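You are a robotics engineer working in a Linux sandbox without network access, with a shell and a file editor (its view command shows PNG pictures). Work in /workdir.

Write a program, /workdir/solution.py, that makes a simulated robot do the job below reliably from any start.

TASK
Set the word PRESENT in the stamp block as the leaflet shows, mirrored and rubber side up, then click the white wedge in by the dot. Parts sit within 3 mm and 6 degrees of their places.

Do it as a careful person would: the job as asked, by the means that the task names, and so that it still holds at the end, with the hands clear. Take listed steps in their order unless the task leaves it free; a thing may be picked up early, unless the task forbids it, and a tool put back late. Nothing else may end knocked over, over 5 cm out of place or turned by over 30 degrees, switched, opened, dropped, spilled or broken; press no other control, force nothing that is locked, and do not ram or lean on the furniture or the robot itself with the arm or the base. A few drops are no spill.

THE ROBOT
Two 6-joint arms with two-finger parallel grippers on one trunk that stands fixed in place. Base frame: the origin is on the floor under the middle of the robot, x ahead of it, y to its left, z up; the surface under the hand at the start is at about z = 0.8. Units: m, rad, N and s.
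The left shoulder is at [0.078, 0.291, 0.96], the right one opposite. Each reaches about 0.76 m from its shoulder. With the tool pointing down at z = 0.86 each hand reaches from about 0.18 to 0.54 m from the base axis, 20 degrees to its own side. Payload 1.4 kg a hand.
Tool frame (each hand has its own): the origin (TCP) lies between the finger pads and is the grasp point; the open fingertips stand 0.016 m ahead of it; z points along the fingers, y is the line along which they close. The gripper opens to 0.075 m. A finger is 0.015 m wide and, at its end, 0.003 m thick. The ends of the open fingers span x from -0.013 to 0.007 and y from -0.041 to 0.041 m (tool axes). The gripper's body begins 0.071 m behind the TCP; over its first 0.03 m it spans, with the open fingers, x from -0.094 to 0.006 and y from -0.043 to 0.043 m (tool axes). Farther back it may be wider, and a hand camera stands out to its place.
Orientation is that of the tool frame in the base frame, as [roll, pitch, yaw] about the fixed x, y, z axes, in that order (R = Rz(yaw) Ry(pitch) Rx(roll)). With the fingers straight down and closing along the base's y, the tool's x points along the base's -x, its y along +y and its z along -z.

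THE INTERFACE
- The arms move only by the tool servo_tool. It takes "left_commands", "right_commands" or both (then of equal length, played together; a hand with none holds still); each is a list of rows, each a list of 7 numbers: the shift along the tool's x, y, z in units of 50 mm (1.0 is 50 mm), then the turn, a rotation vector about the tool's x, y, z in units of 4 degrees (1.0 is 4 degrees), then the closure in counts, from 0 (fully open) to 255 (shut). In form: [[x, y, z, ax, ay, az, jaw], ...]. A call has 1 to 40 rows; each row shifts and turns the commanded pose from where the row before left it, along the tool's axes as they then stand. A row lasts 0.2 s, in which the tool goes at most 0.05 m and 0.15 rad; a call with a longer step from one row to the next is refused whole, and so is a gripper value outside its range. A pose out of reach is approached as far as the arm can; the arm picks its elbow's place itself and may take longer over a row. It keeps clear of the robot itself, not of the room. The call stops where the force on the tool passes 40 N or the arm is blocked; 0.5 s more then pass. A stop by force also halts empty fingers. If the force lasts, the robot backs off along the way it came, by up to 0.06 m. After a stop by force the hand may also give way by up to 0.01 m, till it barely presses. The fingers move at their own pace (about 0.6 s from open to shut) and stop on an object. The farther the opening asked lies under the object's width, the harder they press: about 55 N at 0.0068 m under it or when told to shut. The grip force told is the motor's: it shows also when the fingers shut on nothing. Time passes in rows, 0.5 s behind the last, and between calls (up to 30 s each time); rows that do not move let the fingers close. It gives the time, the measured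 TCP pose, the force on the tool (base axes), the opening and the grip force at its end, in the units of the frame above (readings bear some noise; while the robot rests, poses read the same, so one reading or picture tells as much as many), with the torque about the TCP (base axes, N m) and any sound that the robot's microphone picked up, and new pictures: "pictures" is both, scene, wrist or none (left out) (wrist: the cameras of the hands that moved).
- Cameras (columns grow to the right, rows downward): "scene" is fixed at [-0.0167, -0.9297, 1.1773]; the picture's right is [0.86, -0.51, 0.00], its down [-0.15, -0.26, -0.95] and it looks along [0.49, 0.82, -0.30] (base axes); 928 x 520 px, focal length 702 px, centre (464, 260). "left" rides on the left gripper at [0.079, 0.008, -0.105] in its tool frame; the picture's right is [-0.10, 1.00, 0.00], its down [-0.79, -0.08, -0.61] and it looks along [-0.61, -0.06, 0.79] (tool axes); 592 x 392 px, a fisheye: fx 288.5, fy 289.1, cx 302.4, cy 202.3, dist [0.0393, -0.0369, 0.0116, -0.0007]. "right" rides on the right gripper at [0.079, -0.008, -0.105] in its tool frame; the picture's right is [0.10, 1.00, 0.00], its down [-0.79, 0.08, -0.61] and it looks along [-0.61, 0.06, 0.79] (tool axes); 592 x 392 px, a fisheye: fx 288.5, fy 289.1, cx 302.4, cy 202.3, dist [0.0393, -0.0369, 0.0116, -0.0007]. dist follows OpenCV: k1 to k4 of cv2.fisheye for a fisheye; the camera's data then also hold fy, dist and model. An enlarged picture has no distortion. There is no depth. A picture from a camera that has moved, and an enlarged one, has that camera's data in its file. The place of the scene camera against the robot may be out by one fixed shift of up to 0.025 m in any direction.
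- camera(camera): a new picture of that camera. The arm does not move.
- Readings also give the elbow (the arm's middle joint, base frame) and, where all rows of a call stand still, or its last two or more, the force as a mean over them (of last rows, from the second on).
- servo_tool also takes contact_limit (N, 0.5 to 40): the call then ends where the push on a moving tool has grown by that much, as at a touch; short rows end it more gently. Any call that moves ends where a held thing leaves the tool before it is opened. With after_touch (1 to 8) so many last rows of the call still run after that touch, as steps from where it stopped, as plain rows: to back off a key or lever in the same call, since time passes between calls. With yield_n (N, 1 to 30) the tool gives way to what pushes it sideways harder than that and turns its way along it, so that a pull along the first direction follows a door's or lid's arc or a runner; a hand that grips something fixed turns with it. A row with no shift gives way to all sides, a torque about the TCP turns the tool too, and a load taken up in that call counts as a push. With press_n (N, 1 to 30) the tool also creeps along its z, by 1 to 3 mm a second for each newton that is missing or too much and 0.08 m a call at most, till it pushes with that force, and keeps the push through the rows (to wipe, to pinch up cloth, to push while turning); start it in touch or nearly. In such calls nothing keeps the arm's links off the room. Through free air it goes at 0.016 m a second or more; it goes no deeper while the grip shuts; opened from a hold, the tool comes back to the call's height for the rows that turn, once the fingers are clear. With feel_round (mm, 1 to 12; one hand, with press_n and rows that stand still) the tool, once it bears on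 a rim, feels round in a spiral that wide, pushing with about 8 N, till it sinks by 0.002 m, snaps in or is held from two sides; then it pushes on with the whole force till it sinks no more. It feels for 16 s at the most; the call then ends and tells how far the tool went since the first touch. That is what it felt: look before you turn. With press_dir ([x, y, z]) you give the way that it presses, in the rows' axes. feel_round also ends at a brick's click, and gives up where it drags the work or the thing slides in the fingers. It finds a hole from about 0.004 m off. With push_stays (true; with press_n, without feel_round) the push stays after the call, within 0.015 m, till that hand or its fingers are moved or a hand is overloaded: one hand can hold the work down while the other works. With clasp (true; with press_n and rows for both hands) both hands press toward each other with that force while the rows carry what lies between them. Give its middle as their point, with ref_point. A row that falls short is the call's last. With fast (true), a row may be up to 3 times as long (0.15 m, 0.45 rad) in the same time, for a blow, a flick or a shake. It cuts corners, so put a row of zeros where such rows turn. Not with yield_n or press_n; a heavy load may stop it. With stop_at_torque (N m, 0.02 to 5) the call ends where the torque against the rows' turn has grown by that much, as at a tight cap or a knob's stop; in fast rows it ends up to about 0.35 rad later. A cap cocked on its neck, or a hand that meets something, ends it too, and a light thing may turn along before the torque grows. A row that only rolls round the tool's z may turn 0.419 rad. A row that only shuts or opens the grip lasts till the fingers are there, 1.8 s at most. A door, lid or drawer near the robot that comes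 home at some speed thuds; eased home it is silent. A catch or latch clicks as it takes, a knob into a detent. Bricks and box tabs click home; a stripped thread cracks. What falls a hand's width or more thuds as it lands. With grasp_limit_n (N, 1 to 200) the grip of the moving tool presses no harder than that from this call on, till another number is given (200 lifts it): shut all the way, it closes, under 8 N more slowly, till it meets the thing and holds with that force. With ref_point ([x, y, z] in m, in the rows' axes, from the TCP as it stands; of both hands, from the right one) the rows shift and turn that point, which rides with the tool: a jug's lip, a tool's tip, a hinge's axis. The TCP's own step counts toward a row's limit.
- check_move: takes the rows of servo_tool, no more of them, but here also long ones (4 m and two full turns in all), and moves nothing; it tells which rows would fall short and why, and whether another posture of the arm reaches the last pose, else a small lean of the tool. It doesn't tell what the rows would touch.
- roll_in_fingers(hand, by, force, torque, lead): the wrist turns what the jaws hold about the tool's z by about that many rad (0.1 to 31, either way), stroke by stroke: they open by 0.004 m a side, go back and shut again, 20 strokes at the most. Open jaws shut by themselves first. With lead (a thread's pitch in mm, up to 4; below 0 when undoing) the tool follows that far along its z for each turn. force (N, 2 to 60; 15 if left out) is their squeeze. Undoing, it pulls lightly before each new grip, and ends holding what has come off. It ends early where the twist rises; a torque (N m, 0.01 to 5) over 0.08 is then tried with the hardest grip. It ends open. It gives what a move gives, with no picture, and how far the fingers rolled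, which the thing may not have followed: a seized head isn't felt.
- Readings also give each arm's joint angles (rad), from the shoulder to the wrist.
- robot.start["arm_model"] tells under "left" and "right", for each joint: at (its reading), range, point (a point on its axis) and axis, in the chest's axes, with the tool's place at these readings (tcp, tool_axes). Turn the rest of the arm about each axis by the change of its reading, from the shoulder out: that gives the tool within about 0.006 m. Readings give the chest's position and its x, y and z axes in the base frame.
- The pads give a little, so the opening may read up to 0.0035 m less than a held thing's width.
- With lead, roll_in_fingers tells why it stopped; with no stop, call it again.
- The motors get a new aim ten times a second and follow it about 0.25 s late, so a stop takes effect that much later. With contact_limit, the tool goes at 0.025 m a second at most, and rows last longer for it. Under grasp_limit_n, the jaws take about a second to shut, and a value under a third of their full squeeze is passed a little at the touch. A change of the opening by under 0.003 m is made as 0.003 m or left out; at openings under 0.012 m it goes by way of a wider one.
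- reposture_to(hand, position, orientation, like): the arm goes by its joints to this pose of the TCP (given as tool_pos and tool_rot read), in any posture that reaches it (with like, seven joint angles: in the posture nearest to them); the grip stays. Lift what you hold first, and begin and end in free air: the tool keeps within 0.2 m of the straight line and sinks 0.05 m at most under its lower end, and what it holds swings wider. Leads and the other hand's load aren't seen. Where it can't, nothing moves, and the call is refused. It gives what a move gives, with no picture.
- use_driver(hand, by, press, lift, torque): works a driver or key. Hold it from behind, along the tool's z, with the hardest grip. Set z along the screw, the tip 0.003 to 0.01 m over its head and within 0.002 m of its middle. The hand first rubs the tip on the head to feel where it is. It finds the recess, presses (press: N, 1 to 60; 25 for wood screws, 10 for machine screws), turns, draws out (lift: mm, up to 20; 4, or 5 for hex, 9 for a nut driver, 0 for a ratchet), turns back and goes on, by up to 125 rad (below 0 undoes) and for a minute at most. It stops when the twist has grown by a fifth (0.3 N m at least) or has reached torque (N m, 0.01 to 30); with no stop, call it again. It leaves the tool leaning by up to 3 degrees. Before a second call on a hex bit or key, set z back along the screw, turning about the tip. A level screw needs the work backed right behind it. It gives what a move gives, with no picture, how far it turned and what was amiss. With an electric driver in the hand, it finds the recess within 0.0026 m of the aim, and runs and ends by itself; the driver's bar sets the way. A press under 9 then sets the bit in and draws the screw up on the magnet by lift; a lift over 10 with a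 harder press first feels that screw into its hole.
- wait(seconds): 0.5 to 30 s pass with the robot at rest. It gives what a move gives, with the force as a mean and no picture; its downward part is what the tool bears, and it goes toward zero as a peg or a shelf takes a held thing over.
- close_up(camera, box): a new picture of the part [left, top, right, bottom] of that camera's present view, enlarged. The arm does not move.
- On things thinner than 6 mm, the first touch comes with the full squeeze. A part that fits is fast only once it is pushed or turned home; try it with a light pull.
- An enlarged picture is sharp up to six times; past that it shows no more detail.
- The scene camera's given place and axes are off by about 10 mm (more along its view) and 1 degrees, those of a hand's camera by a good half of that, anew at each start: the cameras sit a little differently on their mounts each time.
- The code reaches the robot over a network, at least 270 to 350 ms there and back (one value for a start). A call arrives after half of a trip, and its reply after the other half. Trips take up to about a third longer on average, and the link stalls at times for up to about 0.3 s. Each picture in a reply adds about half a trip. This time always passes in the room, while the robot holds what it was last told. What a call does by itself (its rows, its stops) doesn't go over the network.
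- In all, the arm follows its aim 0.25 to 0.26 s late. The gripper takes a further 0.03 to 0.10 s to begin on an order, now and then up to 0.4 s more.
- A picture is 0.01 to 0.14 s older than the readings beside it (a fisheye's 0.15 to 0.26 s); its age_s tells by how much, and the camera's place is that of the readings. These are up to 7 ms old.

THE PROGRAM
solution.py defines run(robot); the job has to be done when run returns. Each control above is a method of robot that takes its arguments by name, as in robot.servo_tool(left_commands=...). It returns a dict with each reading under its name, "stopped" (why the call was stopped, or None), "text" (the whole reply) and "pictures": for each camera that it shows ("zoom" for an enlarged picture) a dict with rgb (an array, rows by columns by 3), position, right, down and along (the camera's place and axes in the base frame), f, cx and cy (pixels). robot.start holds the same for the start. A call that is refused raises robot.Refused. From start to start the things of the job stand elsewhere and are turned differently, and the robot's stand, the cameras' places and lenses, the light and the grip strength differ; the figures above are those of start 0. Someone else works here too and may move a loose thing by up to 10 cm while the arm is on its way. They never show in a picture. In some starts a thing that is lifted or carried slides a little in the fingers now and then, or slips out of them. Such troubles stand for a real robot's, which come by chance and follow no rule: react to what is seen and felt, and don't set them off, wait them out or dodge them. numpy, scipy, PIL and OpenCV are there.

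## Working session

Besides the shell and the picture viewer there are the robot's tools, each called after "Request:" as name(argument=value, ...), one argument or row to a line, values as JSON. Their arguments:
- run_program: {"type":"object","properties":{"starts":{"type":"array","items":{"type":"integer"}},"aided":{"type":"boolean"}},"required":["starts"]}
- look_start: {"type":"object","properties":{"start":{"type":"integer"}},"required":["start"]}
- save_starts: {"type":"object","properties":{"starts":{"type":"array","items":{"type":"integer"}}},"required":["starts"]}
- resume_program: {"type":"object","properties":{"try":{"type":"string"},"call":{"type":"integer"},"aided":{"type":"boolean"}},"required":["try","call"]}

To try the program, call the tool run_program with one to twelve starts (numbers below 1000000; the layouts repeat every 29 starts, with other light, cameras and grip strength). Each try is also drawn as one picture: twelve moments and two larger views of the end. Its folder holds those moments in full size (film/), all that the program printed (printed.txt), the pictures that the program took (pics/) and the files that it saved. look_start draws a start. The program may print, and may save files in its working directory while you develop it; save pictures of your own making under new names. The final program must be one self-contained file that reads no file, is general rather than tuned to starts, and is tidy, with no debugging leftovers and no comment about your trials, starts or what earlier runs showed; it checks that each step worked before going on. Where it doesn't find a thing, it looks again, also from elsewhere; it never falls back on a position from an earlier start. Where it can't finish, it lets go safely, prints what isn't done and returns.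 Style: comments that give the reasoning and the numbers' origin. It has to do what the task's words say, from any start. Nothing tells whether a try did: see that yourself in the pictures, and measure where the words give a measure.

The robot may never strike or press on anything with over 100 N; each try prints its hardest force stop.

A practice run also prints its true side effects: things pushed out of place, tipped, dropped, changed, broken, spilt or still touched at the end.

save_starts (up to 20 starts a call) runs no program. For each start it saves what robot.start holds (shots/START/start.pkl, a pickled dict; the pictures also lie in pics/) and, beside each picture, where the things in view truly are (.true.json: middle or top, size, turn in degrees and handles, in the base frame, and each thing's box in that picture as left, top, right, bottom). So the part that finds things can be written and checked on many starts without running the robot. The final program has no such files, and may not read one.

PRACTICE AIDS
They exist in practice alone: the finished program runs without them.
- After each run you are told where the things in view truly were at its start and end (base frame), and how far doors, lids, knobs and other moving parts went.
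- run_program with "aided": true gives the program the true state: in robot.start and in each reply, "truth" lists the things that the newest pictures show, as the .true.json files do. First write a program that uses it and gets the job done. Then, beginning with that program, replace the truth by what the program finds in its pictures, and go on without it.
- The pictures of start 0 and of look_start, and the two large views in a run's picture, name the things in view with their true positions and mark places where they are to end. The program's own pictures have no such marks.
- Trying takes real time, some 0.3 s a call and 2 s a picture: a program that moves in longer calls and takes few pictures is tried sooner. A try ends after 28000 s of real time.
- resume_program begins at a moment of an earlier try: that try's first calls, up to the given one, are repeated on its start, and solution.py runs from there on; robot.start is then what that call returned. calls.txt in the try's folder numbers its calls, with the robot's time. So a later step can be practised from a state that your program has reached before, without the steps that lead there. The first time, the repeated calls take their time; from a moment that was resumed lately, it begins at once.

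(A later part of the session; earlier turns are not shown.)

```bash
cd /workdir && cat src/5_scene.py src/6_room.py
```

```text
# ---------------------------------------------------------------------------------------------
# Finding the fingers, the block, the leaflet and the loose parts
# ---------------------------------------------------------------------------------------------

# A finger's outline as its camera sees it (tool frame, y from the finger's inner face): down the
# outer front edge, across the tip and back up the inner rear edge.
FINGER_OUTLINE = np.array([[7.6, 20.3, -45], [6.5, 7.6, -11.7], [6.0, 3.0, 16], [6.0, 0.4, 16],
                           [-6.7, 0.4, 16.3], [-31.5, 0.4, -18]]) / 1000


def fit_mount(picture, side, opening):
    """The camera's true pose in the tool frame, from the open fingers' outlines; None if unclear."""
    corners = FINGER_OUTLINE + [0, opening / 2, 0]
    edges = np.vstack([segment(a, b, 0.002) for a, b in zip(corners, corners[1:])])
    edges = np.vstack([edges, edges * [1, -1, 1, -1, 1, -1]])
    view = View(picture, nominal_mount(side), [])
    light = view.tone.mean(2)
    pixels, normals = view.edge_normals(np.eye(4), edges)
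    inward = view.pixels(np.c_[np.full(len(edges), -0.005), np.sign(edges[:, 1]) * (opening / 2 + 0.006),
                               np.full(len(edges), -0.02)]) - pixels
    outward = -np.sign(np.median((inward * normals).sum(1)))
    # The mount may be out by some 5 mm, and by more along the view: try all shifts to 3 times that.
    shifts = grid(np.arange(-14, 15), np.arange(-14, 15), np.arange(-24, 25, 3)) / 1000 @ view.pose[:3, :3].T
    places, beside = view.pixels(edges[::3, :3] + shifts[:, None]), 1.5 * outward * normals[::3]
    contrast = (sample(light, places + beside) - sample(light, places - beside)).clip(-1, 3).mean(1)
    T = pose(p=shifts[contrast.argmax()])
    for reach in (3, 2, 1.5, 1.5):
        pixels, normals = view.edge_normals(T, edges)
        offsets = np.arange(-reach - 1, reach + 1.1, 0.25)
        rise = np.gradient(profiles(light, pixels, normals, offsets), axis=1) * 4 * outward
        offset, steepness = nearest_peak(rise, offsets, reach)
        slopes = view.edge_slopes(T, edges, pixels, normals)
        step, _ = robust_step(slopes, offset, 0.3 * ramp(steepness, 0.1, 1), reach / 5,
                              firmness([0.02] * 3 + [0.01] * 3), untwist(inv(T)))
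        T = T @ twist(step)
    fitting = (np.abs(offset - slopes @ step) < 0.5) & (steepness > 0.3)
    return inv(T) @ view.pose if fitting.mean() > 0.65 else None


def plan_view(view, xs, ys, z):
    """The picture laid onto a level plane, rows along x: its points, colours and what is seen."""
    points = grid(xs, ys, [z])
    shape = (len(xs), len(ys))
    return (points.reshape(shape + (3,)), sample(view.rgb, view.pixels(points)).reshape(shape + (3,)),
            view.sees(points).reshape(shape))


def guess_block(view):
    """Likely poses of the block in a view posed in the base frame: a reddish bar on a yellowish board."""
    cell = 0.004
    points, rgb, seen = plan_view(view, np.arange(0.15, 0.85, cell), np.arange(-0.55, 0.55, cell), 0.8 - TABLE_Z - 0.01)
    logs = np.log(rgb + 6)
    red = (logs[..., 0] - logs[..., 1]).clip(0, 0.45)
    yellow = (logs[..., 0] - logs[..., 2]).clip(0, 0.45)
    red, yellow = (np.where(seen, m, m[seen].mean()).astype(np.float32) for m in (red, yellow))
    found = []
    for yaw in rad(np.arange(-30, 31, 6)):
        x, y, _ = (grid(np.arange(-45, 46), np.arange(-72, 73), [0]) * cell @ rot(2, yaw)).T.reshape(3, 91, 145)
        score = 0
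        for image, outside in ((red, np.maximum(np.abs(x) - BLOCK_X, np.abs(y) - BLOCK_Y)),
                               (yellow, np.maximum(np.abs(x - BOARD_MID) - BOARD_X, np.abs(y) - BOARD_Y))):
            inner, ring = outside < 0, (outside > 0.005) & (outside < 0.035)
            score = score + cv2.filter2D(image, -1, (inner / inner.sum() - ring / ring.sum()).astype(np.float32))
        best = np.unravel_index(score.argmax(), score.shape)
        found.append((score[best], pose(rot(2, yaw), points[best] + 0.01 * UP)))
    return [T for _, T in ranked(found)[:3]]


def slide_along(view, T, solids, spread):
    """The long edges fit as well at any shift along the slot, so the short ones are tried at each."""
    edges = FIXTURE.edges[FIXTURE.short]
    edges = edges[~hidden(view.eye, apply(T, edges[:, :3]), carried(T, solids))]
    shifts = np.arange(-80, 81) * 0.0005
    poses = T @ pose(p=np.outer(shifts, (0, 1, 0)))
    points = apply(poses, edges[:, :3])
    pixels = view.pixels(points)
    across = unit(view.pixels(apply(poses, edges[:, :3] + 1e-4 * edges[:, 3:])) - pixels)[..., ::-1] * [0.7, -0.7]
    steepness = norm(sample(view.tone, pixels + across) - sample(view.tone, pixels - across), axis=-1) / 1.4
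    seen = view.sees(points.reshape(-1, 3)).reshape(steepness.shape)
    votes = (seen * (ramp(steepness, 0.1, 0.6) - 0.3)).sum(1)
    # A shift has to win six points more than staying does, and yet more if it is beyond the spread.
    return poses[(votes - 6 * ramp(np.abs(shifts), 0, 0.004) - 0.15 * (shifts / spread) ** 2).argmax()]


def fit_fixture(view, covariance, solids, rough, ends):
    """How the block and board seem displaced in a view, the covariance of that, and the share of
    their edges that fit. If rough, their colours first draw the fit in from 30 pixels away.
    Without ends, only the edges along the slot are used."""
    T, prior = np.eye(4), np.linalg.inv(covariance)
    logs = np.log(view.tone ** 2 + 4)
    red, yellow = (logs[..., 0] - logs[..., 1]).clip(0, 0.45), (logs[..., 0] - logs[..., 2]).clip(-0.1, 0.4)
    for reach in (30, 24, 16, 10) * rough + (6, 4, 5, 3, 3):
        if reach == 5 and ends:
            T = slide_along(view, T, solids, np.sqrt(covariance[1, 1]))
        ok = view.sees(apply(T, FIXTURE.edges[:, :3]), carried(T, solids)) & (ends | ~FIXTURE.short)
        if reach > 6:                              # only where the block and the board end
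            far = (np.cross(FIXTURE.edges[:, 3:], UP) * (view.eye - FIXTURE.edges[:, :3])).sum(1) < 0
            ok &= np.isin(FIXTURE.names, ("foot", "board foot")) | np.isin(FIXTURE.names, ("rim", "board")) & far
        if ok.sum() < 30:
            return np.eye(4), covariance, 0.0
        edges = FIXTURE.edges[ok]
        pixels, normals = view.edge_normals(T, edges)
        if reach > 6:
            offsets = np.arange(-reach - 5.0, reach + 5.5)
            of_board = np.isin(FIXTURE.names[ok], ("board", "board foot"))[:, None]
            sums = np.where(of_board, *(profiles(m, pixels, normals, offsets) for m in (yellow, red))).cumsum(1)
            rise = (sums[:, :-10] + sums[:, 10:] - 2 * sums[:, 5:-5]) / 5
            offset, height = nearest_peak(rise, offsets[5:-5] + 0.5, reach)
            weights, scale = ramp(height, 0, 0.12) ** 2, reach / 6
        else:
            offset, steepness = find_edges(view, pixels, normals, reach)
            weights, scale = ramp(steepness, 0, 0.6) ** 2, reach / 4
        slopes = view.edge_slopes(T, edges, pixels, normals)
        # Neighbouring points of an edge err alike, so five count as one.
        step, information = robust_step(slopes, offset, weights / 5, scale, prior, untwist(inv(T)))
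        T = T @ twist(step)
    fits, short = (np.abs(offset - slopes @ step) < 1) & (weights > 0.1), FIXTURE.short[ok]
    share = min((fits[kind].sum() + 4) / (kind.sum() + 5) for kind in (short, ~short))
    return T, np.linalg.inv(information), share


# The leaflet's stand (origin in the middle of its foot): a sheet that leans back by 30 degrees.
LEAFLET_FOOT, LEAFLET_LENGTH, LEAFLET_HALF = -0.099, 0.309, 0.21
# Its brown drawings of the block, as corners in mm: to the left of its middle, and up the sheet.
LEAFLET_DRAWINGS = [[(192, 212), (102, 201), (105, 173), (194, 187)], [(87, 200), (-203, 200), (-203, 152), (87, 160)],
                    [(197, 77), (118, 69), (124, 17), (197, 26)], [(88, 103), (-48, 87), (-45, 45), (90, 63)],
                    [(-62, 88), (-199, 88), (-199, 49), (-62, 49)]]


def find_leaflet(views):
    """The pose of the leaflet's stand beside the board, and how well its drawings match."""
    across, up, _ = grid(np.arange(-200, 201, 12), np.arange(8, 240, 12), [0]).T
    brown = np.array([any(cv2.pointPolygonTest(np.float32(d), (a, u), False) > 0 for d in LEAFLET_DRAWINGS)
                      for a, u in zip(across, up)]) * 1.0
    sheet = np.c_[LEAFLET_FOOT + up / 2000, across / 1000, 0.002 + up / 1000 * np.cos(rad(30))]
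    centre = np.array([-0.04, -0.5, 0.0])
    for span in ((0.13, 0.12, 0.27), (0.02, 0.02, 0.05)):
        places = centre + grid(*(np.linspace(-s, s, 13) for s in span))
        poses = pose(rot(2, places[:, 2]), np.c_[places[:, :2], np.full(len(places), TABLE_Z)])
        points = apply(poses, sheet)
        match = 0
        for view in views:
            pixels = view.pixels(points)
            chroma, brightness = view.chroma(sample(blur(view.rgb, 1.5), pixels))
            height, width = view.rgb.shape[:2]
            seen = (brightness > -1.3) & (np.abs(pixels - [width / 2, height / 2]) < [width / 2, height / 2]).all(-1)
            looks_brown = ramp(chroma[..., 0], 0.06, 0.18)
            match = match + (seen * (looks_brown - 0.3) * (brown - brown.mean())).mean(1) / brown.var()
        centre = places[match.argmax()]
    return poses[match.argmax()], match.max()


def colour_spots(view, colours):
    """For each colour, the places on or round the board where the picture shows a patch of it
    that is about as large as a part. The wedge (None) stands out only against the board."""
    cell = 0.002
    points, rgb, seen = plan_view(view, np.arange(-0.26, 0.2, cell), np.arange(-0.36, 0.36, cell), -0.016)
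    found = {}
    for colour in colours:
        patch = view.likeness(rgb, colour)[BODY] * seen
        if colour is None:
            behind = view.eye + (points - view.eye) * (BOARD_Z - view.eye[2]) / (-0.016 - view.eye[2])
            patch *= (ground(behind) > TABLE_Z) * (norm(view.chroma(rgb)[0], axis=-1) < 0.2)
            patch = cv2.morphologyEx(patch, cv2.MORPH_OPEN, np.ones((3, 3)))
        if colour == "orange":                     # the block's brown is much the same hue
            patch *= 1 - 0.8 * hidden(view.eye, (points - 0.007 * UP).reshape(-1, 3), FIXTURE.solids[1:], 0.002).reshape(seen.shape)
        amount = blur(patch, 0.008 / cell)
        peaks = (amount == cv2.dilate(amount, np.ones((11, 11)))) & (amount > 0.1)
        found[colour] = points[peaks][np.argsort(-amount[peaks])[:3]]
    return found
# ---------------------------------------------------------------------------------------------
# What the arms must keep clear of
# ---------------------------------------------------------------------------------------------

TIP = grid((0.006, -0.0065), (0, 0.003), [0.016])  # a fingertip's corners; y from its inner face


def hand_balls(opening):
    """Balls (x, y, z, radius) in the tool frame that stand for the gripper and its camera. Away
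    from the fingertips the radius includes room for a degree or two of error."""
    balls = []
    # Sections of a finger: z, rear x, thickness, radius.
    for z, back, thick, radius in ((0.016, -0.0065, 0.003, 0), (0.008, -0.012, 0.0045, 0), (0, -0.018, 0.006, 0),
                                   (-0.012, -0.027, 0.008, 0.001), (-0.026, -0.041, 0.013, 0.002),
                                   (-0.04, -0.057, 0.019, 0.003), (-0.051, -0.09, 0.022, 0.003)):
        xs = np.linspace(back, 0.006, 2 + int((0.006 - back) / 0.016))
        for s in (1, -1):
            balls += [(x, s * (opening / 2 + thick), z, radius) for x in xs]
            balls += [(x, s * opening / 2, z, radius) for x in (xs[0], xs[-1])]
    balls += [(*p, 0.005) for p in grid(np.linspace(-0.092, 0.004, 5), (-0.045, -0.022, 0, 0.022, 0.045), [-0.068])]
    balls += [(*p, 0.008) for p in grid((-0.09, -0.044, 0.002), (-0.042, 0.042), [-0.09])]
    balls += [(x, y, z, 0.005) for x, z in ((0.099, -0.114), (0.082, -0.13), (0.086, -0.1)) for y in (-0.017, 0.017)]
    balls += [(x, 0, -0.116, 0.012) for x in (0.015, 0.04, 0.065)]
    balls += [(-0.044, 0, z, 0.038) for z in (-0.11, -0.14, -0.17)]
    return np.array(balls)


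# Balls on the forearm and on the wrist's first link, by their place in the chain of links().
ARM_BALLS = {2: np.array([(x, 0, 0.06, 0.045) for x in (0.05, 0.1, 0.15, 0.2, 0.245)]),
             3: np.array([(0.035, 0, 0.04, 0.04), (0.074, 0, 0.06, 0.043), (0.074, 0, 0.0, 0.035)])}


def sheet_corners(leaflet):
    """The leaflet's sheet, taken as 14 mm thick so that it cannot slip between the hand's balls."""
    corners = grid((-0.006, 0.008), (-LEAFLET_HALF - 0.003, LEAFLET_HALF + 0.003), (0, LEAFLET_LENGTH))
    return apply(leaflet @ pose(rot(1, rad(30)), (LEAFLET_FOOT, 0, 0)), corners)


class Room:
    """The surroundings as convex solids."""

    def __init__(self, parts, leaflet, base, parked):
        """parts: those that stand in the way; base: the robot's; parked: the other hand's tool pose."""
        things = [grid((BOARD_MID - BOARD_X, BOARD_MID + BOARD_X), (-BOARD_Y, BOARD_Y), (-0.1, BOARD_Z)),
                  grid((-BLOCK_X, BLOCK_X), (-BLOCK_Y, BLOCK_Y), (-0.1, 0)),
                  # The painter's things behind the board: pens and a lid close by, then a jar, then bottles.
                  grid((0.145, 0.5), (-0.6, 0.6), (-0.1, TABLE_Z + 0.02)),
                  grid((0.086, 0.5), (0.165, 0.26), (-0.1, TABLE_Z + 0.016)),
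                  grid((0.135, 0.5), (0.08, 0.2), (-0.1, TABLE_Z + 0.09)),
                  grid((0.24, 0.5), (-0.6, 0.6), (-0.1, 0.25)),
                  apply(base, grid((0, 0.17), (-0.46, 0.46), (0.8, 0.9))),       # the beam that bears the arms
                  apply(parked, grid((-0.11, 0.11), (-0.07, 0.07), (-0.3, 0.03)))]
        things += [grid((-CLEAT_X, CLEAT_X), (s * SLOT_Y, s * CLEAT_Y), (-0.1, CLEAT_Z)) for s in (1, -1)]
        # A stamp's rubber is narrower than its body, so its box ends at the plate.
        things += [apply(part.pose, grid((-1, 1), (-1, 1), (-1, 0.9)) * part.half) for part in parts]
        # The stand: its sheet, its foot plate, and the space between its two props.
        things += [sheet_corners(leaflet),
                   apply(leaflet, grid((LEAFLET_FOOT, -LEAFLET_FOOT), (-LEAFLET_HALF, LEAFLET_HALF), (-0.1, 0.003))),
                   apply(leaflet, [(x, y, z) for x, z in ((-0.099, 0), (0.03, 0.22), (0.099, 0)) for y in (-0.135, 0.135)])]
        self.sheet = solid(sheet_corners(leaflet))
        self.things = [(corners.min(0) - 0.07, corners.max(0) + 0.07, solid(corners).astype(np.float32))
                       for corners in things]

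    def gaps(self, points):
        """The distance of each point from the nearest solid, up to 7 cm."""
        flat = points.reshape(-1, 3).astype(np.float32)
        x, y, z = np.ascontiguousarray(flat.T)
        gaps = np.minimum(z - TABLE_Z, 0.07)
        for low, high, planes in self.things:
            near = np.flatnonzero((x > low[0]) & (x < high[0]) & (y > low[1]) & (y < high[1]) & (z < high[2]))
            beyond = planes[:, :3] @ flat[near].T + planes[:, 3:]
            gaps[near] = np.minimum(gaps[near], norm(beyond.clip(0), axis=0) + beyond.max(0).clip(None, 0))
        return gaps.reshape(points.shape[:-1])
```

```bash
cd /workdir && cat src/7_hand.py
```

```text
# ---------------------------------------------------------------------------------------------
# One arm with its gripper and camera
# ---------------------------------------------------------------------------------------------

class Setback(Exception):
    """A step did not work out; the job looks again and goes on from what it finds."""


FULL_OPENING = 0.075
# A moving joint trails its command by its friction: this far (rad), as measured in slow steps.
LAG = np.array([0.0045, 0.016, 0.009, 0.0095, 0.01, 0.0068])
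# How far the readings may be out before any picture: each joint's zero, the arm's base against
# the block, and a rest at the tool that changes with the posture.
ERROR_SPREAD = np.r_[[0.035] * 6, 0.025, 0.025, 0.012, 0.01, 0.01, 0.1, [0.0015] * 3, [0.007] * 3]


class Hand:
    """Moves one arm, and learns from its pictures where that arm truly is."""

    def __init__(self, robot, side):
        self.robot, self.side = robot, side
        self.mount = nominal_mount(side)
        self.base = np.eye(4)                      # the base frame in the block's, once that is found
        self.errors, self.covariance = np.zeros(18), np.diag(ERROR_SPREAD ** 2)
        self.clicked = False
        self.read(robot.start)
        self.command = self.pictured = self.joints
        self.sag = np.zeros(6)                     # the middle of each joint's friction band
        self.heading = np.zeros(6)                 # to which side of that band each joint leans
        self.in_step = False                       # whether command is what the robot aims at
        self.trail = []                            # the last way that it travelled, backwards
        self.jaw = FULL_OPENING
        self.load = None                           # the held part, and its pose in the tool frame
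        self.home = ik(side, pose(attitude(0, 8), (0.24, 0.33 * SIDES[side], 1.03)))

    # ----- Where the arm is

    def read(self, reply):
        self.reply = reply
        turn = Rotation.from_euler("xyz", reply[f"{self.side}_tool_rot"]).as_matrix()
        self.reading = pose(turn, reply[f"{self.side}_tool_pos"])
        self.joints = ik(self.side, self.reading)
        self.opening = reply[f"{self.side}_opening"]
        self.clicked |= any(sound in str(reply.get("heard")) for sound in ("snap", "click"))

    def tool_at(self, q, errors=None):
        errors = self.errors if errors is None else errors
        return twist(errors[..., 6:12]) @ self.base @ fk(self.side, q + errors[..., :6]) @ twist(errors[..., 12:])

    @property
    def tool(self):
        return self.tool_at(self.joints)

    def solve(self, T):
        """The joint readings at which the tool truly stands at T."""
        base = twist(self.errors[6:12]) @ self.base
        return ik(self.side, inv(base) @ T @ inv(twist(self.errors[12:]))) - self.errors[:6]

    def clearances(self, q, room, opening, load=None):
        """The gap between the room and each ball of the arm, the hand and its load."""
        chain = links(self.side, q + self.errors[:6])
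        base = twist(self.errors[6:12]) @ self.base
        balls = hand_balls(opening)
        if load:
            corners = grid((-1, 0, 1), (-1, 0, 1), (-1, 1)) * load[0].half
            balls = np.vstack([balls, np.c_[apply(load[1], corners), np.zeros(len(corners))]])
        groups = [(self.tool_at(q), balls)] + [(base @ chain[k], group) for k, group in ARM_BALLS.items()]
        points = np.concatenate([apply(T, group[:, :3]) for T, group in groups], -2)
        return room.gaps(points) - np.concatenate([group[:, 3] for _, group in groups])

    def strain(self, T, room, opening, lift=0.03):
        """A cost of tool poses: nil with room all round, infinite where the arm cannot stand or
        cannot rise straight up by lift."""
        q = self.solve(T)
        slack = np.minimum(joint_room(q), joint_room(self.solve(pose(p=lift * UP) @ T)))
        cost = np.full(len(T), np.inf)
        # 0.05 rad leave room for the friction band and for small corrections.
        ok = np.flatnonzero(slack > 0.05)
        for chunk in np.array_split(ok, len(ok) // 1500 + 1) if len(ok) else []:
            gaps = self.clearances(q[chunk], room, opening)
            cost[chunk] = np.where(gaps.min(1) > 0.001, 0.25 * (ramp(gaps, 0.008, 0) ** 2).sum(1), np.inf)
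        return cost + ramp(slack, 0.2, 0.05) ** 2

    # ----- Seeing

    def view_of(self, picture):
        fingers = carried(inv(self.mount), finger_solids(self.opening))
        return View(picture, self.tool @ self.mount, fingers)

    def picture(self):
        return self.robot.camera(camera=self.side)["pictures"][self.side]

    def look(self, solids):
        """A new picture, placed by the block and board in it."""
        view = self.view_of(self.picture())
        self.place(view, solids)
        return view

    def place(self, view, solids):
        """Fits a view to the block and lets a Kalman filter put the misfit down to the arm's errors."""
        kept = np.r_[np.ones(12), [np.exp(-norm(self.joints - self.pictured) / 0.5) * 0.9] * 6]
        self.errors = self.errors * kept
        self.covariance = self.covariance * np.outer(kept, kept) + np.diag((1 - kept ** 2) * ERROR_SPREAD ** 2)
        self.pictured = self.joints
        view.pose = self.tool @ self.mount
        slopes = untwist(self.tool_at(self.joints, self.errors + 1e-5 * np.eye(18)) @ inv(self.tool)).T * 1e5
        before = slopes @ self.covariance @ slopes.T
        unsure = np.trace(before[:3, :3]) > 0.008 ** 2
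        for rough, ends in [(True, True)] if unsure else [(False, True), (True, True), (False, False)]:
            shift, after, share = fit_fixture(view, before, solids, rough, ends)
            if share > 0.68:
                gain = self.covariance @ slopes.T @ np.linalg.inv(before)
                self.errors = self.errors + gain @ untwist(inv(shift))
                self.covariance = self.covariance - gain @ (before - after) @ gain.T
                view.pose, view.placed = inv(shift) @ view.pose, True
                break
        view.balance()
        log("  place", self.side, "share %.2f" % share, "rough" * rough + "long" * (not ends), (untwist(inv(self.tool) @ shift @ self.tool) * 1e3).round(1))
        return view.placed

    def doubt_base(self):
        """The board lies loose, and a push on the block may have slid it by a millimetre or two."""
        self.covariance[[6, 7, 11], [6, 7, 11]] += np.array([0.0015, 0.0015, 0.005]) ** 2

    def enlarge(self, view, point, size):
        """A close-up of size (m) across round a point of the view just taken."""
        half = int(np.clip(view.scale(point) * size * 500, 48, 190))
        limit = np.array(view.rgb.shape[1::-1]) - half
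        x, y = np.clip(view.pixels(point), half, limit).astype(int).tolist()
        reply = self.robot.close_up(camera=self.side, box=[x - half, y - half, x + half, y + half])
        zoom = View(reply["pictures"]["zoom"], view.pose, view.fingers)
        zoom.board_colour = view.board_colour
        return zoom

    # ----- Moving

    def rows(self, commands):
        T = fk(self.side, np.vstack([self.command, commands]))
        steps = untwist(inv(T[:-1]) @ T[1:])
        jaw = round(255 * (1 - self.jaw / FULL_OPENING))
        return np.c_[steps[:, :3] / 0.05, np.degrees(steps[:, 3:]) / 4, np.full(len(steps), jaw)].tolist()

    def send(self, commands, **options):
        """Plays joint commands, a row each. A stop ends it with a Setback."""
        for first in range(0, len(commands), 40):
            batch = commands[first:first + 40]
            try:
                self.read(self.robot.servo_tool(**{f"{self.side}_commands": self.rows(batch)}, **options))
            except self.robot.Refused as refusal:
                raise Setback(f"a move was refused: {refusal}") from None
            self.command = batch[-1]
            if "out of reach" in self.reply["text"]:
                self.in_step = False
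            if self.reply["stopped"]:
                self.rest()
                raise Setback(f"the {self.side} arm stopped: {self.reply['stopped']}")

    def rest(self):
        """After the robot has moved by its own rules, its aim is only known to be near the reading."""
        self.command, self.heading, self.in_step = self.joints, np.zeros(6), False

    def get_in_step(self):
        """Rows are relative, so in free air the aim is set anew by an absolute move on the spot."""
        q = np.clip(self.command, JOINT_LOW + 0.02, JOINT_HIGH - 0.02)
        T = fk(self.side, q)
        try:
            self.read(self.robot.reposture_to(
                hand=self.side, position=T[:3, 3].tolist(), like=self.reply[f"{self.side}_joint angles"],
                orientation=Rotation.from_matrix(T[:3, :3]).as_euler("xyz").tolist()))
            self.command, self.in_step = q, True
        except self.robot.Refused:
            pass

    def between(self, a, b, step):
        """Joint angles from a (left out) to b, at most step apart at the tool. The tool turns
        accordingly slowly, and never by the 0.15 rad that a row is allowed."""
        T = fk(self.side, np.linspace(a, b, 9))
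        moves = untwist(inv(T[:-1]) @ T[1:])
        count = 8 * max(norm(moves[:, :3], axis=1).max() / step, norm(moves[:, 3:], axis=1).max() / min(0.13, 6 * step))
        return np.linspace(a, b, int(count) + 2)[1:]

    def follow(self, path, step=0.04, free=True):
        """Goes through joint readings, each command leading its joint by the friction band. A move
        in free air also shows where the middle of that band lies."""
        commands, start, expected = [self.command], self.joints, self.joints
        for q in path:
            self.heading = np.clip(self.heading + (q - start) / 0.0015, -1, 1)
            command = np.clip(q + self.sag + LAG * self.heading, JOINT_LOW + 0.015, JOINT_HIGH - 0.015)
            if len(commands) > 1 and step > 0.02:  # the arm trails by a row, and would cut the corner
                commands.append(commands[-1])
            commands.extend(self.between(commands[-1], command, step))
            start, expected = q, np.clip(expected, command - self.sag - LAG, command - self.sag + LAG)
        # A gentle end and a row at rest, or the soft arm would still swing in the next picture.
        self.send([*commands[1:-1], *self.between(*commands[-2:], 0.008), commands[-1]])
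        log("  follow", ((self.joints - expected) * 1e3).round(), (self.sag * 1e3).round(), free, self.in_step)
        if free and self.in_step:                  # each landing scatters, so it is believed only a little
            self.sag += 0.15 * (expected - self.joints).clip(-0.015, 0.015)

    def straight(self, T, step=0.012, free=True):
        """Moves the tool along a line to T, which has to lie close by."""
        start = self.tool
        move = untwist(inv(start) @ T)
        shares = np.linspace(0, 1, int(norm(move[:3]) / 0.012) + 2)[1:]
        path = self.solve(start @ twist(shares[:, None] * move))
        if joint_room(path).min() < -0.1 or norm(move[3:]) > rad(35):
            raise Setback("a pose is out of reach")
        self.follow(path, step, free)

    def settle(self, T, tolerance, free=True):
        """Corrects until the fingertips are within tolerance (x, y, z) of their place at T.
        Each move lands up to 2 mm off by chance, so a third correction would be no better."""
        for _ in range(2):
            miss = (self.tool - T)[:3] @ [0, 0, 0.012, 1]
            log("  settle", (miss * 1e3).round(1))
            if (np.abs(miss) > tolerance).any():
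                self.straight(T, free=free)

    def way_out(self, T, height, room, opening):
        """The shift that lifts the tool from T by height, within the plane between the fingers:
        upright if there is room, else aslant, as under the leaning leaflet."""
        upward = UP - T[:3, 1] * T[2, 1]
        upward = upward / upward[2] if upward[2] > 0.5 else UP
        shifts = height * (upward + np.outer((0, 0.35, -0.35, 0.7, -0.7), unit(np.cross(T[:3, 1], UP))))
        q = self.solve(pose(p=shifts[:, None] * np.linspace(0, 1, 5)[:, None]) @ T)
        gaps = self.clearances(q.reshape(-1, 6), room, opening, self.load).reshape(len(shifts), 5, -1)
        lack = (np.minimum(gaps[:, :1], 0.01) - gaps).max((1, 2))      # of 1 cm, or of what there is at T
        return shifts[(lack + 0.001 * np.array([0, 1, 1, 2, 2]) + 0.1 * (-joint_room(q).min(1)).clip(0)).argmin()]

    def rise(self, height, room):
        """Lifts the hand, as far as the joints allow."""
        shift = self.way_out(self.tool, height, room, self.opening)
        path = self.solve(pose(p=np.linspace(0, 1, 5)[1:, None] * shift) @ self.tool)
        path = path[path[:, 2] > 0.3]
        if len(path):
            self.follow(np.clip(path, JOINT_LOW + 0.02, JOINT_HIGH - 0.02), 0.015)

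    def set_jaw(self, opening):
        self.jaw = min(opening, FULL_OPENING)
        self.send([self.command] * 2)

    def is_empty(self):
        """Whether the fingers have shut on nothing: no part is thinner than 14 mm."""
        return self.opening < 0.008

    def route(self, goal, room, opening, margin):
        """The shortest of some simple joint paths to the goal that keeps this far from the room, if any."""
        start, s = self.joints, SIDES[self.side]

        def shifted(q, shift):
            moved = self.solve(pose(p=shift) @ self.tool_at(q))
            return np.clip(moved if moved[2] > 0.3 else q, JOINT_LOW + 0.03, JOINT_HIGH - 0.03)

        def keeps_clear(a, b):
            key = a.tobytes() + b.tobytes()
            if key not in known:
                qs = np.vstack([a, self.between(a, b, 0.012)])
                tools, needed = self.tool_at(qs)[:, :3, 3], margin
                for place, there in ends:          # near the ends, no more room is asked than there is
                    needed = np.minimum(needed, there - 0.003 + margin * norm(tools - place, axis=1)[:, None] / 0.075)
                known[key] = (self.clearances(qs, room, opening, self.load) > needed).all()
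            return known[key]

        known = {}
        ends = [(self.tool_at(q)[:3, 3], self.clearances(q, room, opening, self.load)) for q in (start, goal)]
        # An end is left or reached from above, along the leaflet's slope, or from beside the leaflet.
        shifts = [0.03 * UP, 0.07 * UP, 0.12 * UP, (0.025, 0, 0.04), (0, 0.04, 0.005), (0.01, 0.08, 0.03), (-0.05, 0.02, 0.02)]
        exits, entries = ([[]] + [[q] for q in (shifted(end, shift) for shift in shifts) if keeps_clear(end, q)]
                          for end in (start, goal))
        exits += [self.trail[:k + 1] for k in range(1, len(self.trail))]          # or the way it came
        middles = self.solve(pose(attitude(-25 * s, np.array([15, 25, 25, 25])),
                                  [(-0.1, 0.06 * s, 0.12), (-0.08, 0, 0.16), (-0.15, 0.02 * s, 0.2), (-0.04, -0.05 * s, 0.12)]))
        middles = [[]] + [[q] for q in middles if joint_room(q) > 0.03] + [[shifted((start + goal) / 2, 0.06 * UP)], [self.home]]
        paths = [[start] + out + middle + into + [goal] for out, middle, into in product(exits, middles, entries)]
        for path in sorted(paths, key=lambda path: norm(np.diff(path, axis=0), axis=1).sum()):
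            if all(map(keeps_clear, path, path[1:])):
                return path[1:]
        return None

    def travel(self, goal, room):
        """Goes to the goal with 15 mm to spare all round or, failing that, slowly with 6."""
        if not self.in_step:
            self.get_in_step()
        for margin, step in ((0.015, 0.04), (0.006, 0.021)):
            path = self.route(goal, room, self.opening if self.load else self.jaw, margin)
            if path:
                self.trail = [self.joints, *path][::-1]
                return self.follow(path, step)
        raise Setback(f"the {self.side} arm has no free way")
```

```bash
cd /workdir && cat src/8_plan.py
```

```text
# ---------------------------------------------------------------------------------------------
# Planning grasps
# ---------------------------------------------------------------------------------------------

GRASP_STEP = rad(5)
SPARE_OPENING = 0.016                              # 8 mm beside each finger on the way down
INSERT_DEPTH = 0.007                               # deep enough for the slot to guide a part that is let go
INSERT_GAP = 0.007                                 # to its neighbour: along the slot, pictures may be 3 mm out
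# Turns about the closing line, in grasp steps, from which a part let go still falls onto the face
# that was meant, and their costs. Even the wedge on its narrow foot tips over only at 20 degrees.
ASKEW = [(0, 0.0), (1, 0.3), (-1, 0.3), (2, 0.9), (-2, 0.9)]


class Grasps:
    """All the tool's orientations in a part's frame: the line that it closes along, which way
    round, and its turn about that line. Lines 0 to 2 are the part's axes; further ones serve to
    fetch it by its edges from where no hand can stand square to it."""

    def __init__(self, part, oblique):
        turns, widths = [], []
        for line in [*np.eye(3), *oblique]:
            z = unit(np.cross(line, np.eye(3)[np.abs(line).argmin()]))
            about = Rotation.from_rotvec(np.outer(np.arange(72) * GRASP_STEP, line)).as_matrix()
            turns += [about @ np.c_[np.cross(y, z), y, z] for y in (line, -line)]
            widths.append(np.ptp(part.skin @ line))
        self.turns, self.widths = np.vstack(turns), np.array(widths)
        self.lines = np.repeat(np.arange(len(widths)), 144)


def tilt_of(R):
    """How far the fingers lean toward the camera's side, in degrees."""
    return np.degrees(np.arctan2(-R[..., 2, 0], -R[..., 2, 2]))


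def usable(R):
    """Whether the tool may stand so by the table: beyond -40 degrees its heel touches, beyond 55
    its camera. Its fingers must also close about level."""
    return (np.abs(tilt_of(R) - 7.5) < 48) & (np.abs(R[..., 2, 1]) < 0.45)


def overhang(part, T, tool):
    """How far the fingers stand out past a part in the slot toward its neighbour, counting them
    as high as that one's body reaches."""
    edges = apply(tool, np.vstack([segment((0.006, 0, 0.0165), (0.007, 0, -0.012), 0.001),
                                   segment((-0.006, 0, 0.0165), (-0.027, 0, -0.012), 0.001)])[:, :3])
    return np.where(edges[..., 2] < 0.013, edges[..., 1], -1).max(-1) - apply(T, part.skin)[..., 1].max(-1)


def grasp_pose(part, T, turn, width, start=None):
    """The tool's pose, turned as given in the part's frame, that takes a part at T by its top
    11 mm or so; and how far the fingertips then reach below that top. The pads start over the
    part's middle, or at start (part's frame), and are drawn up from there."""
    heights = apply(T, part.skin)[..., 2]
    top, bottom = heights.max(-1), heights.min(-1)
    tips = np.vstack([(TIP + [0, y, 0]) * [1, s, 1] for s in (1, -1) for y in (width / 2, (width + SPARE_OPENING) / 2)])
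    tool = T @ pose(turn, turn @ [0.002, 0, -0.01] if start is None else start)
    corners = apply(tool, tips)
    under = np.max([ground(corners + offset) for offset in grid((-0.002, 0.002), (-0.002, 0.002), [0])], 0)
    wanted = bottom + np.clip(top - bottom - 0.011, 0, 0.012)
    # The tips stay 3.5 mm off the ground, or just 2 where a part stands out little from the slot.
    under += np.clip(top[..., None] - under - 0.007, 0.002, 0.0035)
    rise = np.maximum(wanted - corners[..., 2].min(-1), (under - corners[..., 2]).max(-1)).clip(0)
    upward = UP - tool[..., :3, 1] * tool[..., 2:3, 1]             # within the plane between the fingers
    tool[..., :3, 3] += upward * (rise / upward[..., 2])[..., None]
    # In the slot they keep to the part's free side: its neighbour is as wide, and would catch them.
    across = (ground(T[..., :3, 3]) == SLOT_Z) & (np.abs(tool[..., 0, 1]) > 0.9)
    if across.any():
        tool[..., 1, 3] -= across * np.clip(overhang(part, T, tool) + 0.001, 0, 0.005)
    return tool, top - corners[..., 2].min(-1) - rise


def grasp_costs(hand, part, grasps, poses, room):
    """The cost of each grasp for a part at each of the poses."""
    R = poses[:, None, :3, :3] @ grasps.turns
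    costs = np.full(R.shape[:2], np.inf)
    for line, width in enumerate(grasps.widths):
        which, grasp = np.nonzero(usable(R) & (grasps.lines == line))
        if len(which):
            tools, depth = grasp_pose(part, poses[which], grasps.turns[grasp], width)
            blind = hidden((tools @ hand.mount)[:, :3, 3], poses[which, :3, 3], [room.sheet], 0.004)
            costs[which, grasp] = (hand.strain(tools, room, width + SPARE_OPENING) + 1.5 * blind
                                   + np.where(depth > 0.0035, 2.5 * ramp(depth, 0.01, 0.0035) ** 2, np.inf)
                                   + 0.3 * ramp(np.abs(tilt_of(tools[:, :3, :3])), 15, 50) ** 2
                                   + 4 * np.abs(tools[:, 2, 1]) + 0.5 * (line == 2) + 1.5 * (line > 2))
    return costs


def slot_poses(part, y):
    """The part's poses in the slot: letter upright as seen from the robot, and for a part that is
    alike either way also half turned."""
    yaws = rad([-90, 90][:1 + part.symmetric])
    return pose(rot(2, yaws), (0, y, part.half[2] - INSERT_DEPTH))


def insertion_strain(hand, part, goal, tools, room):
    """The camera must see the slot from above, so leaning toward it costs; as does each millimetre
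    by which the fingers would meet the row before the part does."""
    return (hand.strain(tools, room, 2 * PART_Y + SPARE_OPENING, 0.035) + 3.5 * ramp(tilt_of(tools[:, :3, :3]), 15, 50)
            + 600 * overhang(part, goal, tools).clip(0))


def free_places(room, count=7):
    """Well-spread places on the board with the most room round them."""
    points = grid(np.arange(-0.11, 0.051, 0.01), np.arange(-0.2, 0.201, 0.01), [BOARD_Z])
    ring = np.vstack([[0, 0, 0]] + [rot(2, np.arange(12) * np.pi / 6) @ [r, 0, 0] for r in (0.012, 0.026, 0.04, 0.055)])
    blocked = room.gaps(points[:, None] + ring + 0.006 * UP) < 0.004
    radius = np.where(blocked, norm(ring, axis=1), 0.07).min(1) + 0.01 * (1 - blocked.mean(1))
    places = []
    while len(places) < count and radius.max() > 0.025:
        places.append(points[radius.argmax()])
        radius[norm(points - places[-1], axis=1) < 0.055] = 0
    return np.array(places).reshape(-1, 3)


def repeats(tried, hand, turns, angle=22):
    """How many of the failed tries each of these orientations of a hand would about repeat."""
    cosines = [(np.einsum("gij,ij->g", turns, R) - 1) / 2 for other, R in tried if other is hand]
    return sum((cosine > np.cos(rad(angle)) for cosine in cosines), np.zeros(len(turns)))


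class Plan:
    """The cheapest chain of grasps that takes a part from where it lies into the slot, by way of
    set-downs on free places of the board where one grasp does not do."""

    def __init__(self, hands, part, y, rooms):
        self.part, self.goals = part, slot_poses(part, y)
        level = rot(2, rad(np.arange(0, 180, 15)))[..., 0] @ part.pose[:3, :3]
        level = level[np.abs(level).max(1) < 0.98]
        costs = [grasp_costs(hand, part, Grasps(part, level), part.pose[None], room) for hand, room in zip(hands, rooms)]
        costs = np.reshape(costs, (len(hands), -1, 144)).min((0, 2))[3:]
        grasps = Grasps(part, level[np.argsort(costs)[:4]])
        faces = [np.eye(3)]
        if part.pose[2, 2] < 0.8:                  # it needs turning over, maybe in two goes
            faces += [rot(1, np.pi / 2), rot(1, -np.pi / 2)] + [rot(0, np.pi / 2), rot(0, -np.pi / 2)] * bool(part.colour)
        if part.pose[2, 2] < -0.5:
            faces.append(rot(0, np.pi))
        turns = (rot(2, rad(np.arange(0, 360, 30)))[:, None] @ faces).reshape(-1, 3, 3)
        self.stops = part.settled(pose(turns, free_places(rooms[0])[:, None]).reshape(-1, 4, 4))

        take, put, insert = [], [], []
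        for hand, room in zip(hands, rooms):
            costs = grasp_costs(hand, part, grasps, np.concatenate([self.stops, part.pose[None]]), room)
            take.append(costs)
            by_turn = costs[:-1].reshape(len(self.stops), -1, 72)
            put.append(np.min([np.roll(by_turn, k, 2) + extra for k, extra in ASKEW], 0).reshape(costs[:-1].shape))
            insert.append(np.full((len(self.goals), len(grasps.turns)), np.inf))
            ok = usable(grasps.turns) & (grasps.lines == 1)
            for goal, costs in zip(self.goals, insert[-1]):
                costs[ok] = insertion_strain(hand, part, goal, grasp_pose(part, goal, grasps.turns[ok], 2 * PART_Y)[0], room)
        take, put, by_goal = np.hstack(take), np.hstack(put), np.hstack(insert)
        insert = by_goal.min(0)

        # Each grasp costs 2. onward: the cost of going on with a grasp once the part is held in it.
        onward = insert
        for _ in range(4):
            self.remaining = 2 + (take[:-1] + onward).min(1)
            onward = np.minimum(insert, (put + self.remaining[:, None]).min(0))
        total = take[-1] + onward

        turns = part.pose[:3, :3] @ grasps.turns
        total += 1.5 * np.concatenate([repeats(part.tried, hand, turns) for hand in hands])
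        for _ in range(20):                        # the cheapest grasp to which a way leads
            best = total.argmin()
            if not np.isfinite(total[best]):
                break
            which, grasp = divmod(best, len(grasps.turns))
            self.hand, self.turn, self.square = hands[which], grasps.turns[grasp], grasps.lines[grasp] < 3
            self.width = grasps.widths[grasps.lines[grasp]]
            # The fingers must also sit right on the part for the way that it will stand next.
            after = (self.goals[by_goal[:, best].argmin()] if onward[best] == insert[best]
                     else self.stops[(put[:, best] + self.remaining).argmin()])
            self.start = (inv(after) @ grasp_pose(part, after, self.turn, self.width)[0])[:3, 3]
            hand, opening = self.hand, self.width + SPARE_OPENING
            self.approach = hand.way_out(self.tool(), 0.03, rooms[which], opening)
            if hand.route(hand.solve(pose(p=self.approach) @ self.tool()), rooms[which], opening, 0.006):
                log("plan", part.name, "%.2f" % total[best], hand.side, self.turn[:, 1], "tilt %.0f" % tilt_of(self.tool()[:3, :3]), self.approach * 1e3)
                return
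            total[np.concatenate([repeats([(hand, turns[grasp])], other, turns, 12) for other in hands]) > 0] = np.inf
        raise Setback(f"no grasp reaches the {part.name}")

    def tool(self):
        """The tool's pose for the first grasp, from the part's latest pose."""
        return grasp_pose(self.part, self.part.pose, self.turn, self.width, self.start)[0]

    def destination(self, held, room):
        """For the part as it truly sits in the hand: the cost of going on, whether that is straight
        into the slot, and the pose to bring it to."""
        across = abs(held[1, 1]) > 0.97            # held by the faces that meet the slot's walls
        direct = insertion_strain(self.hand, self.part, self.goals, self.goals @ inv(held), room) if across else [np.inf]
        # The next grasp would not come out just as planned either, so this one is let off a little.
        options = [(np.min(direct) - 1, True, self.goals[np.argmin(direct)])]
        for k, extra in ASKEW:
            turned = inv(held)[:3, :3] @ rot(1, k * GRASP_STEP) @ held[:3, :3]
            poses = self.part.settled(self.stops @ pose(turned))
            tools = poses @ inv(held)
            ok = np.flatnonzero(usable(tools[:, :3, :3]) & np.isfinite(self.remaining))
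            if len(ok):
                costs = self.hand.strain(tools[ok], room, self.width + 0.012) + extra + self.remaining[ok]
                options.append((costs.min(), False, poses[ok[costs.argmin()]]))
        return min(options, key=lambda option: option[0])
```

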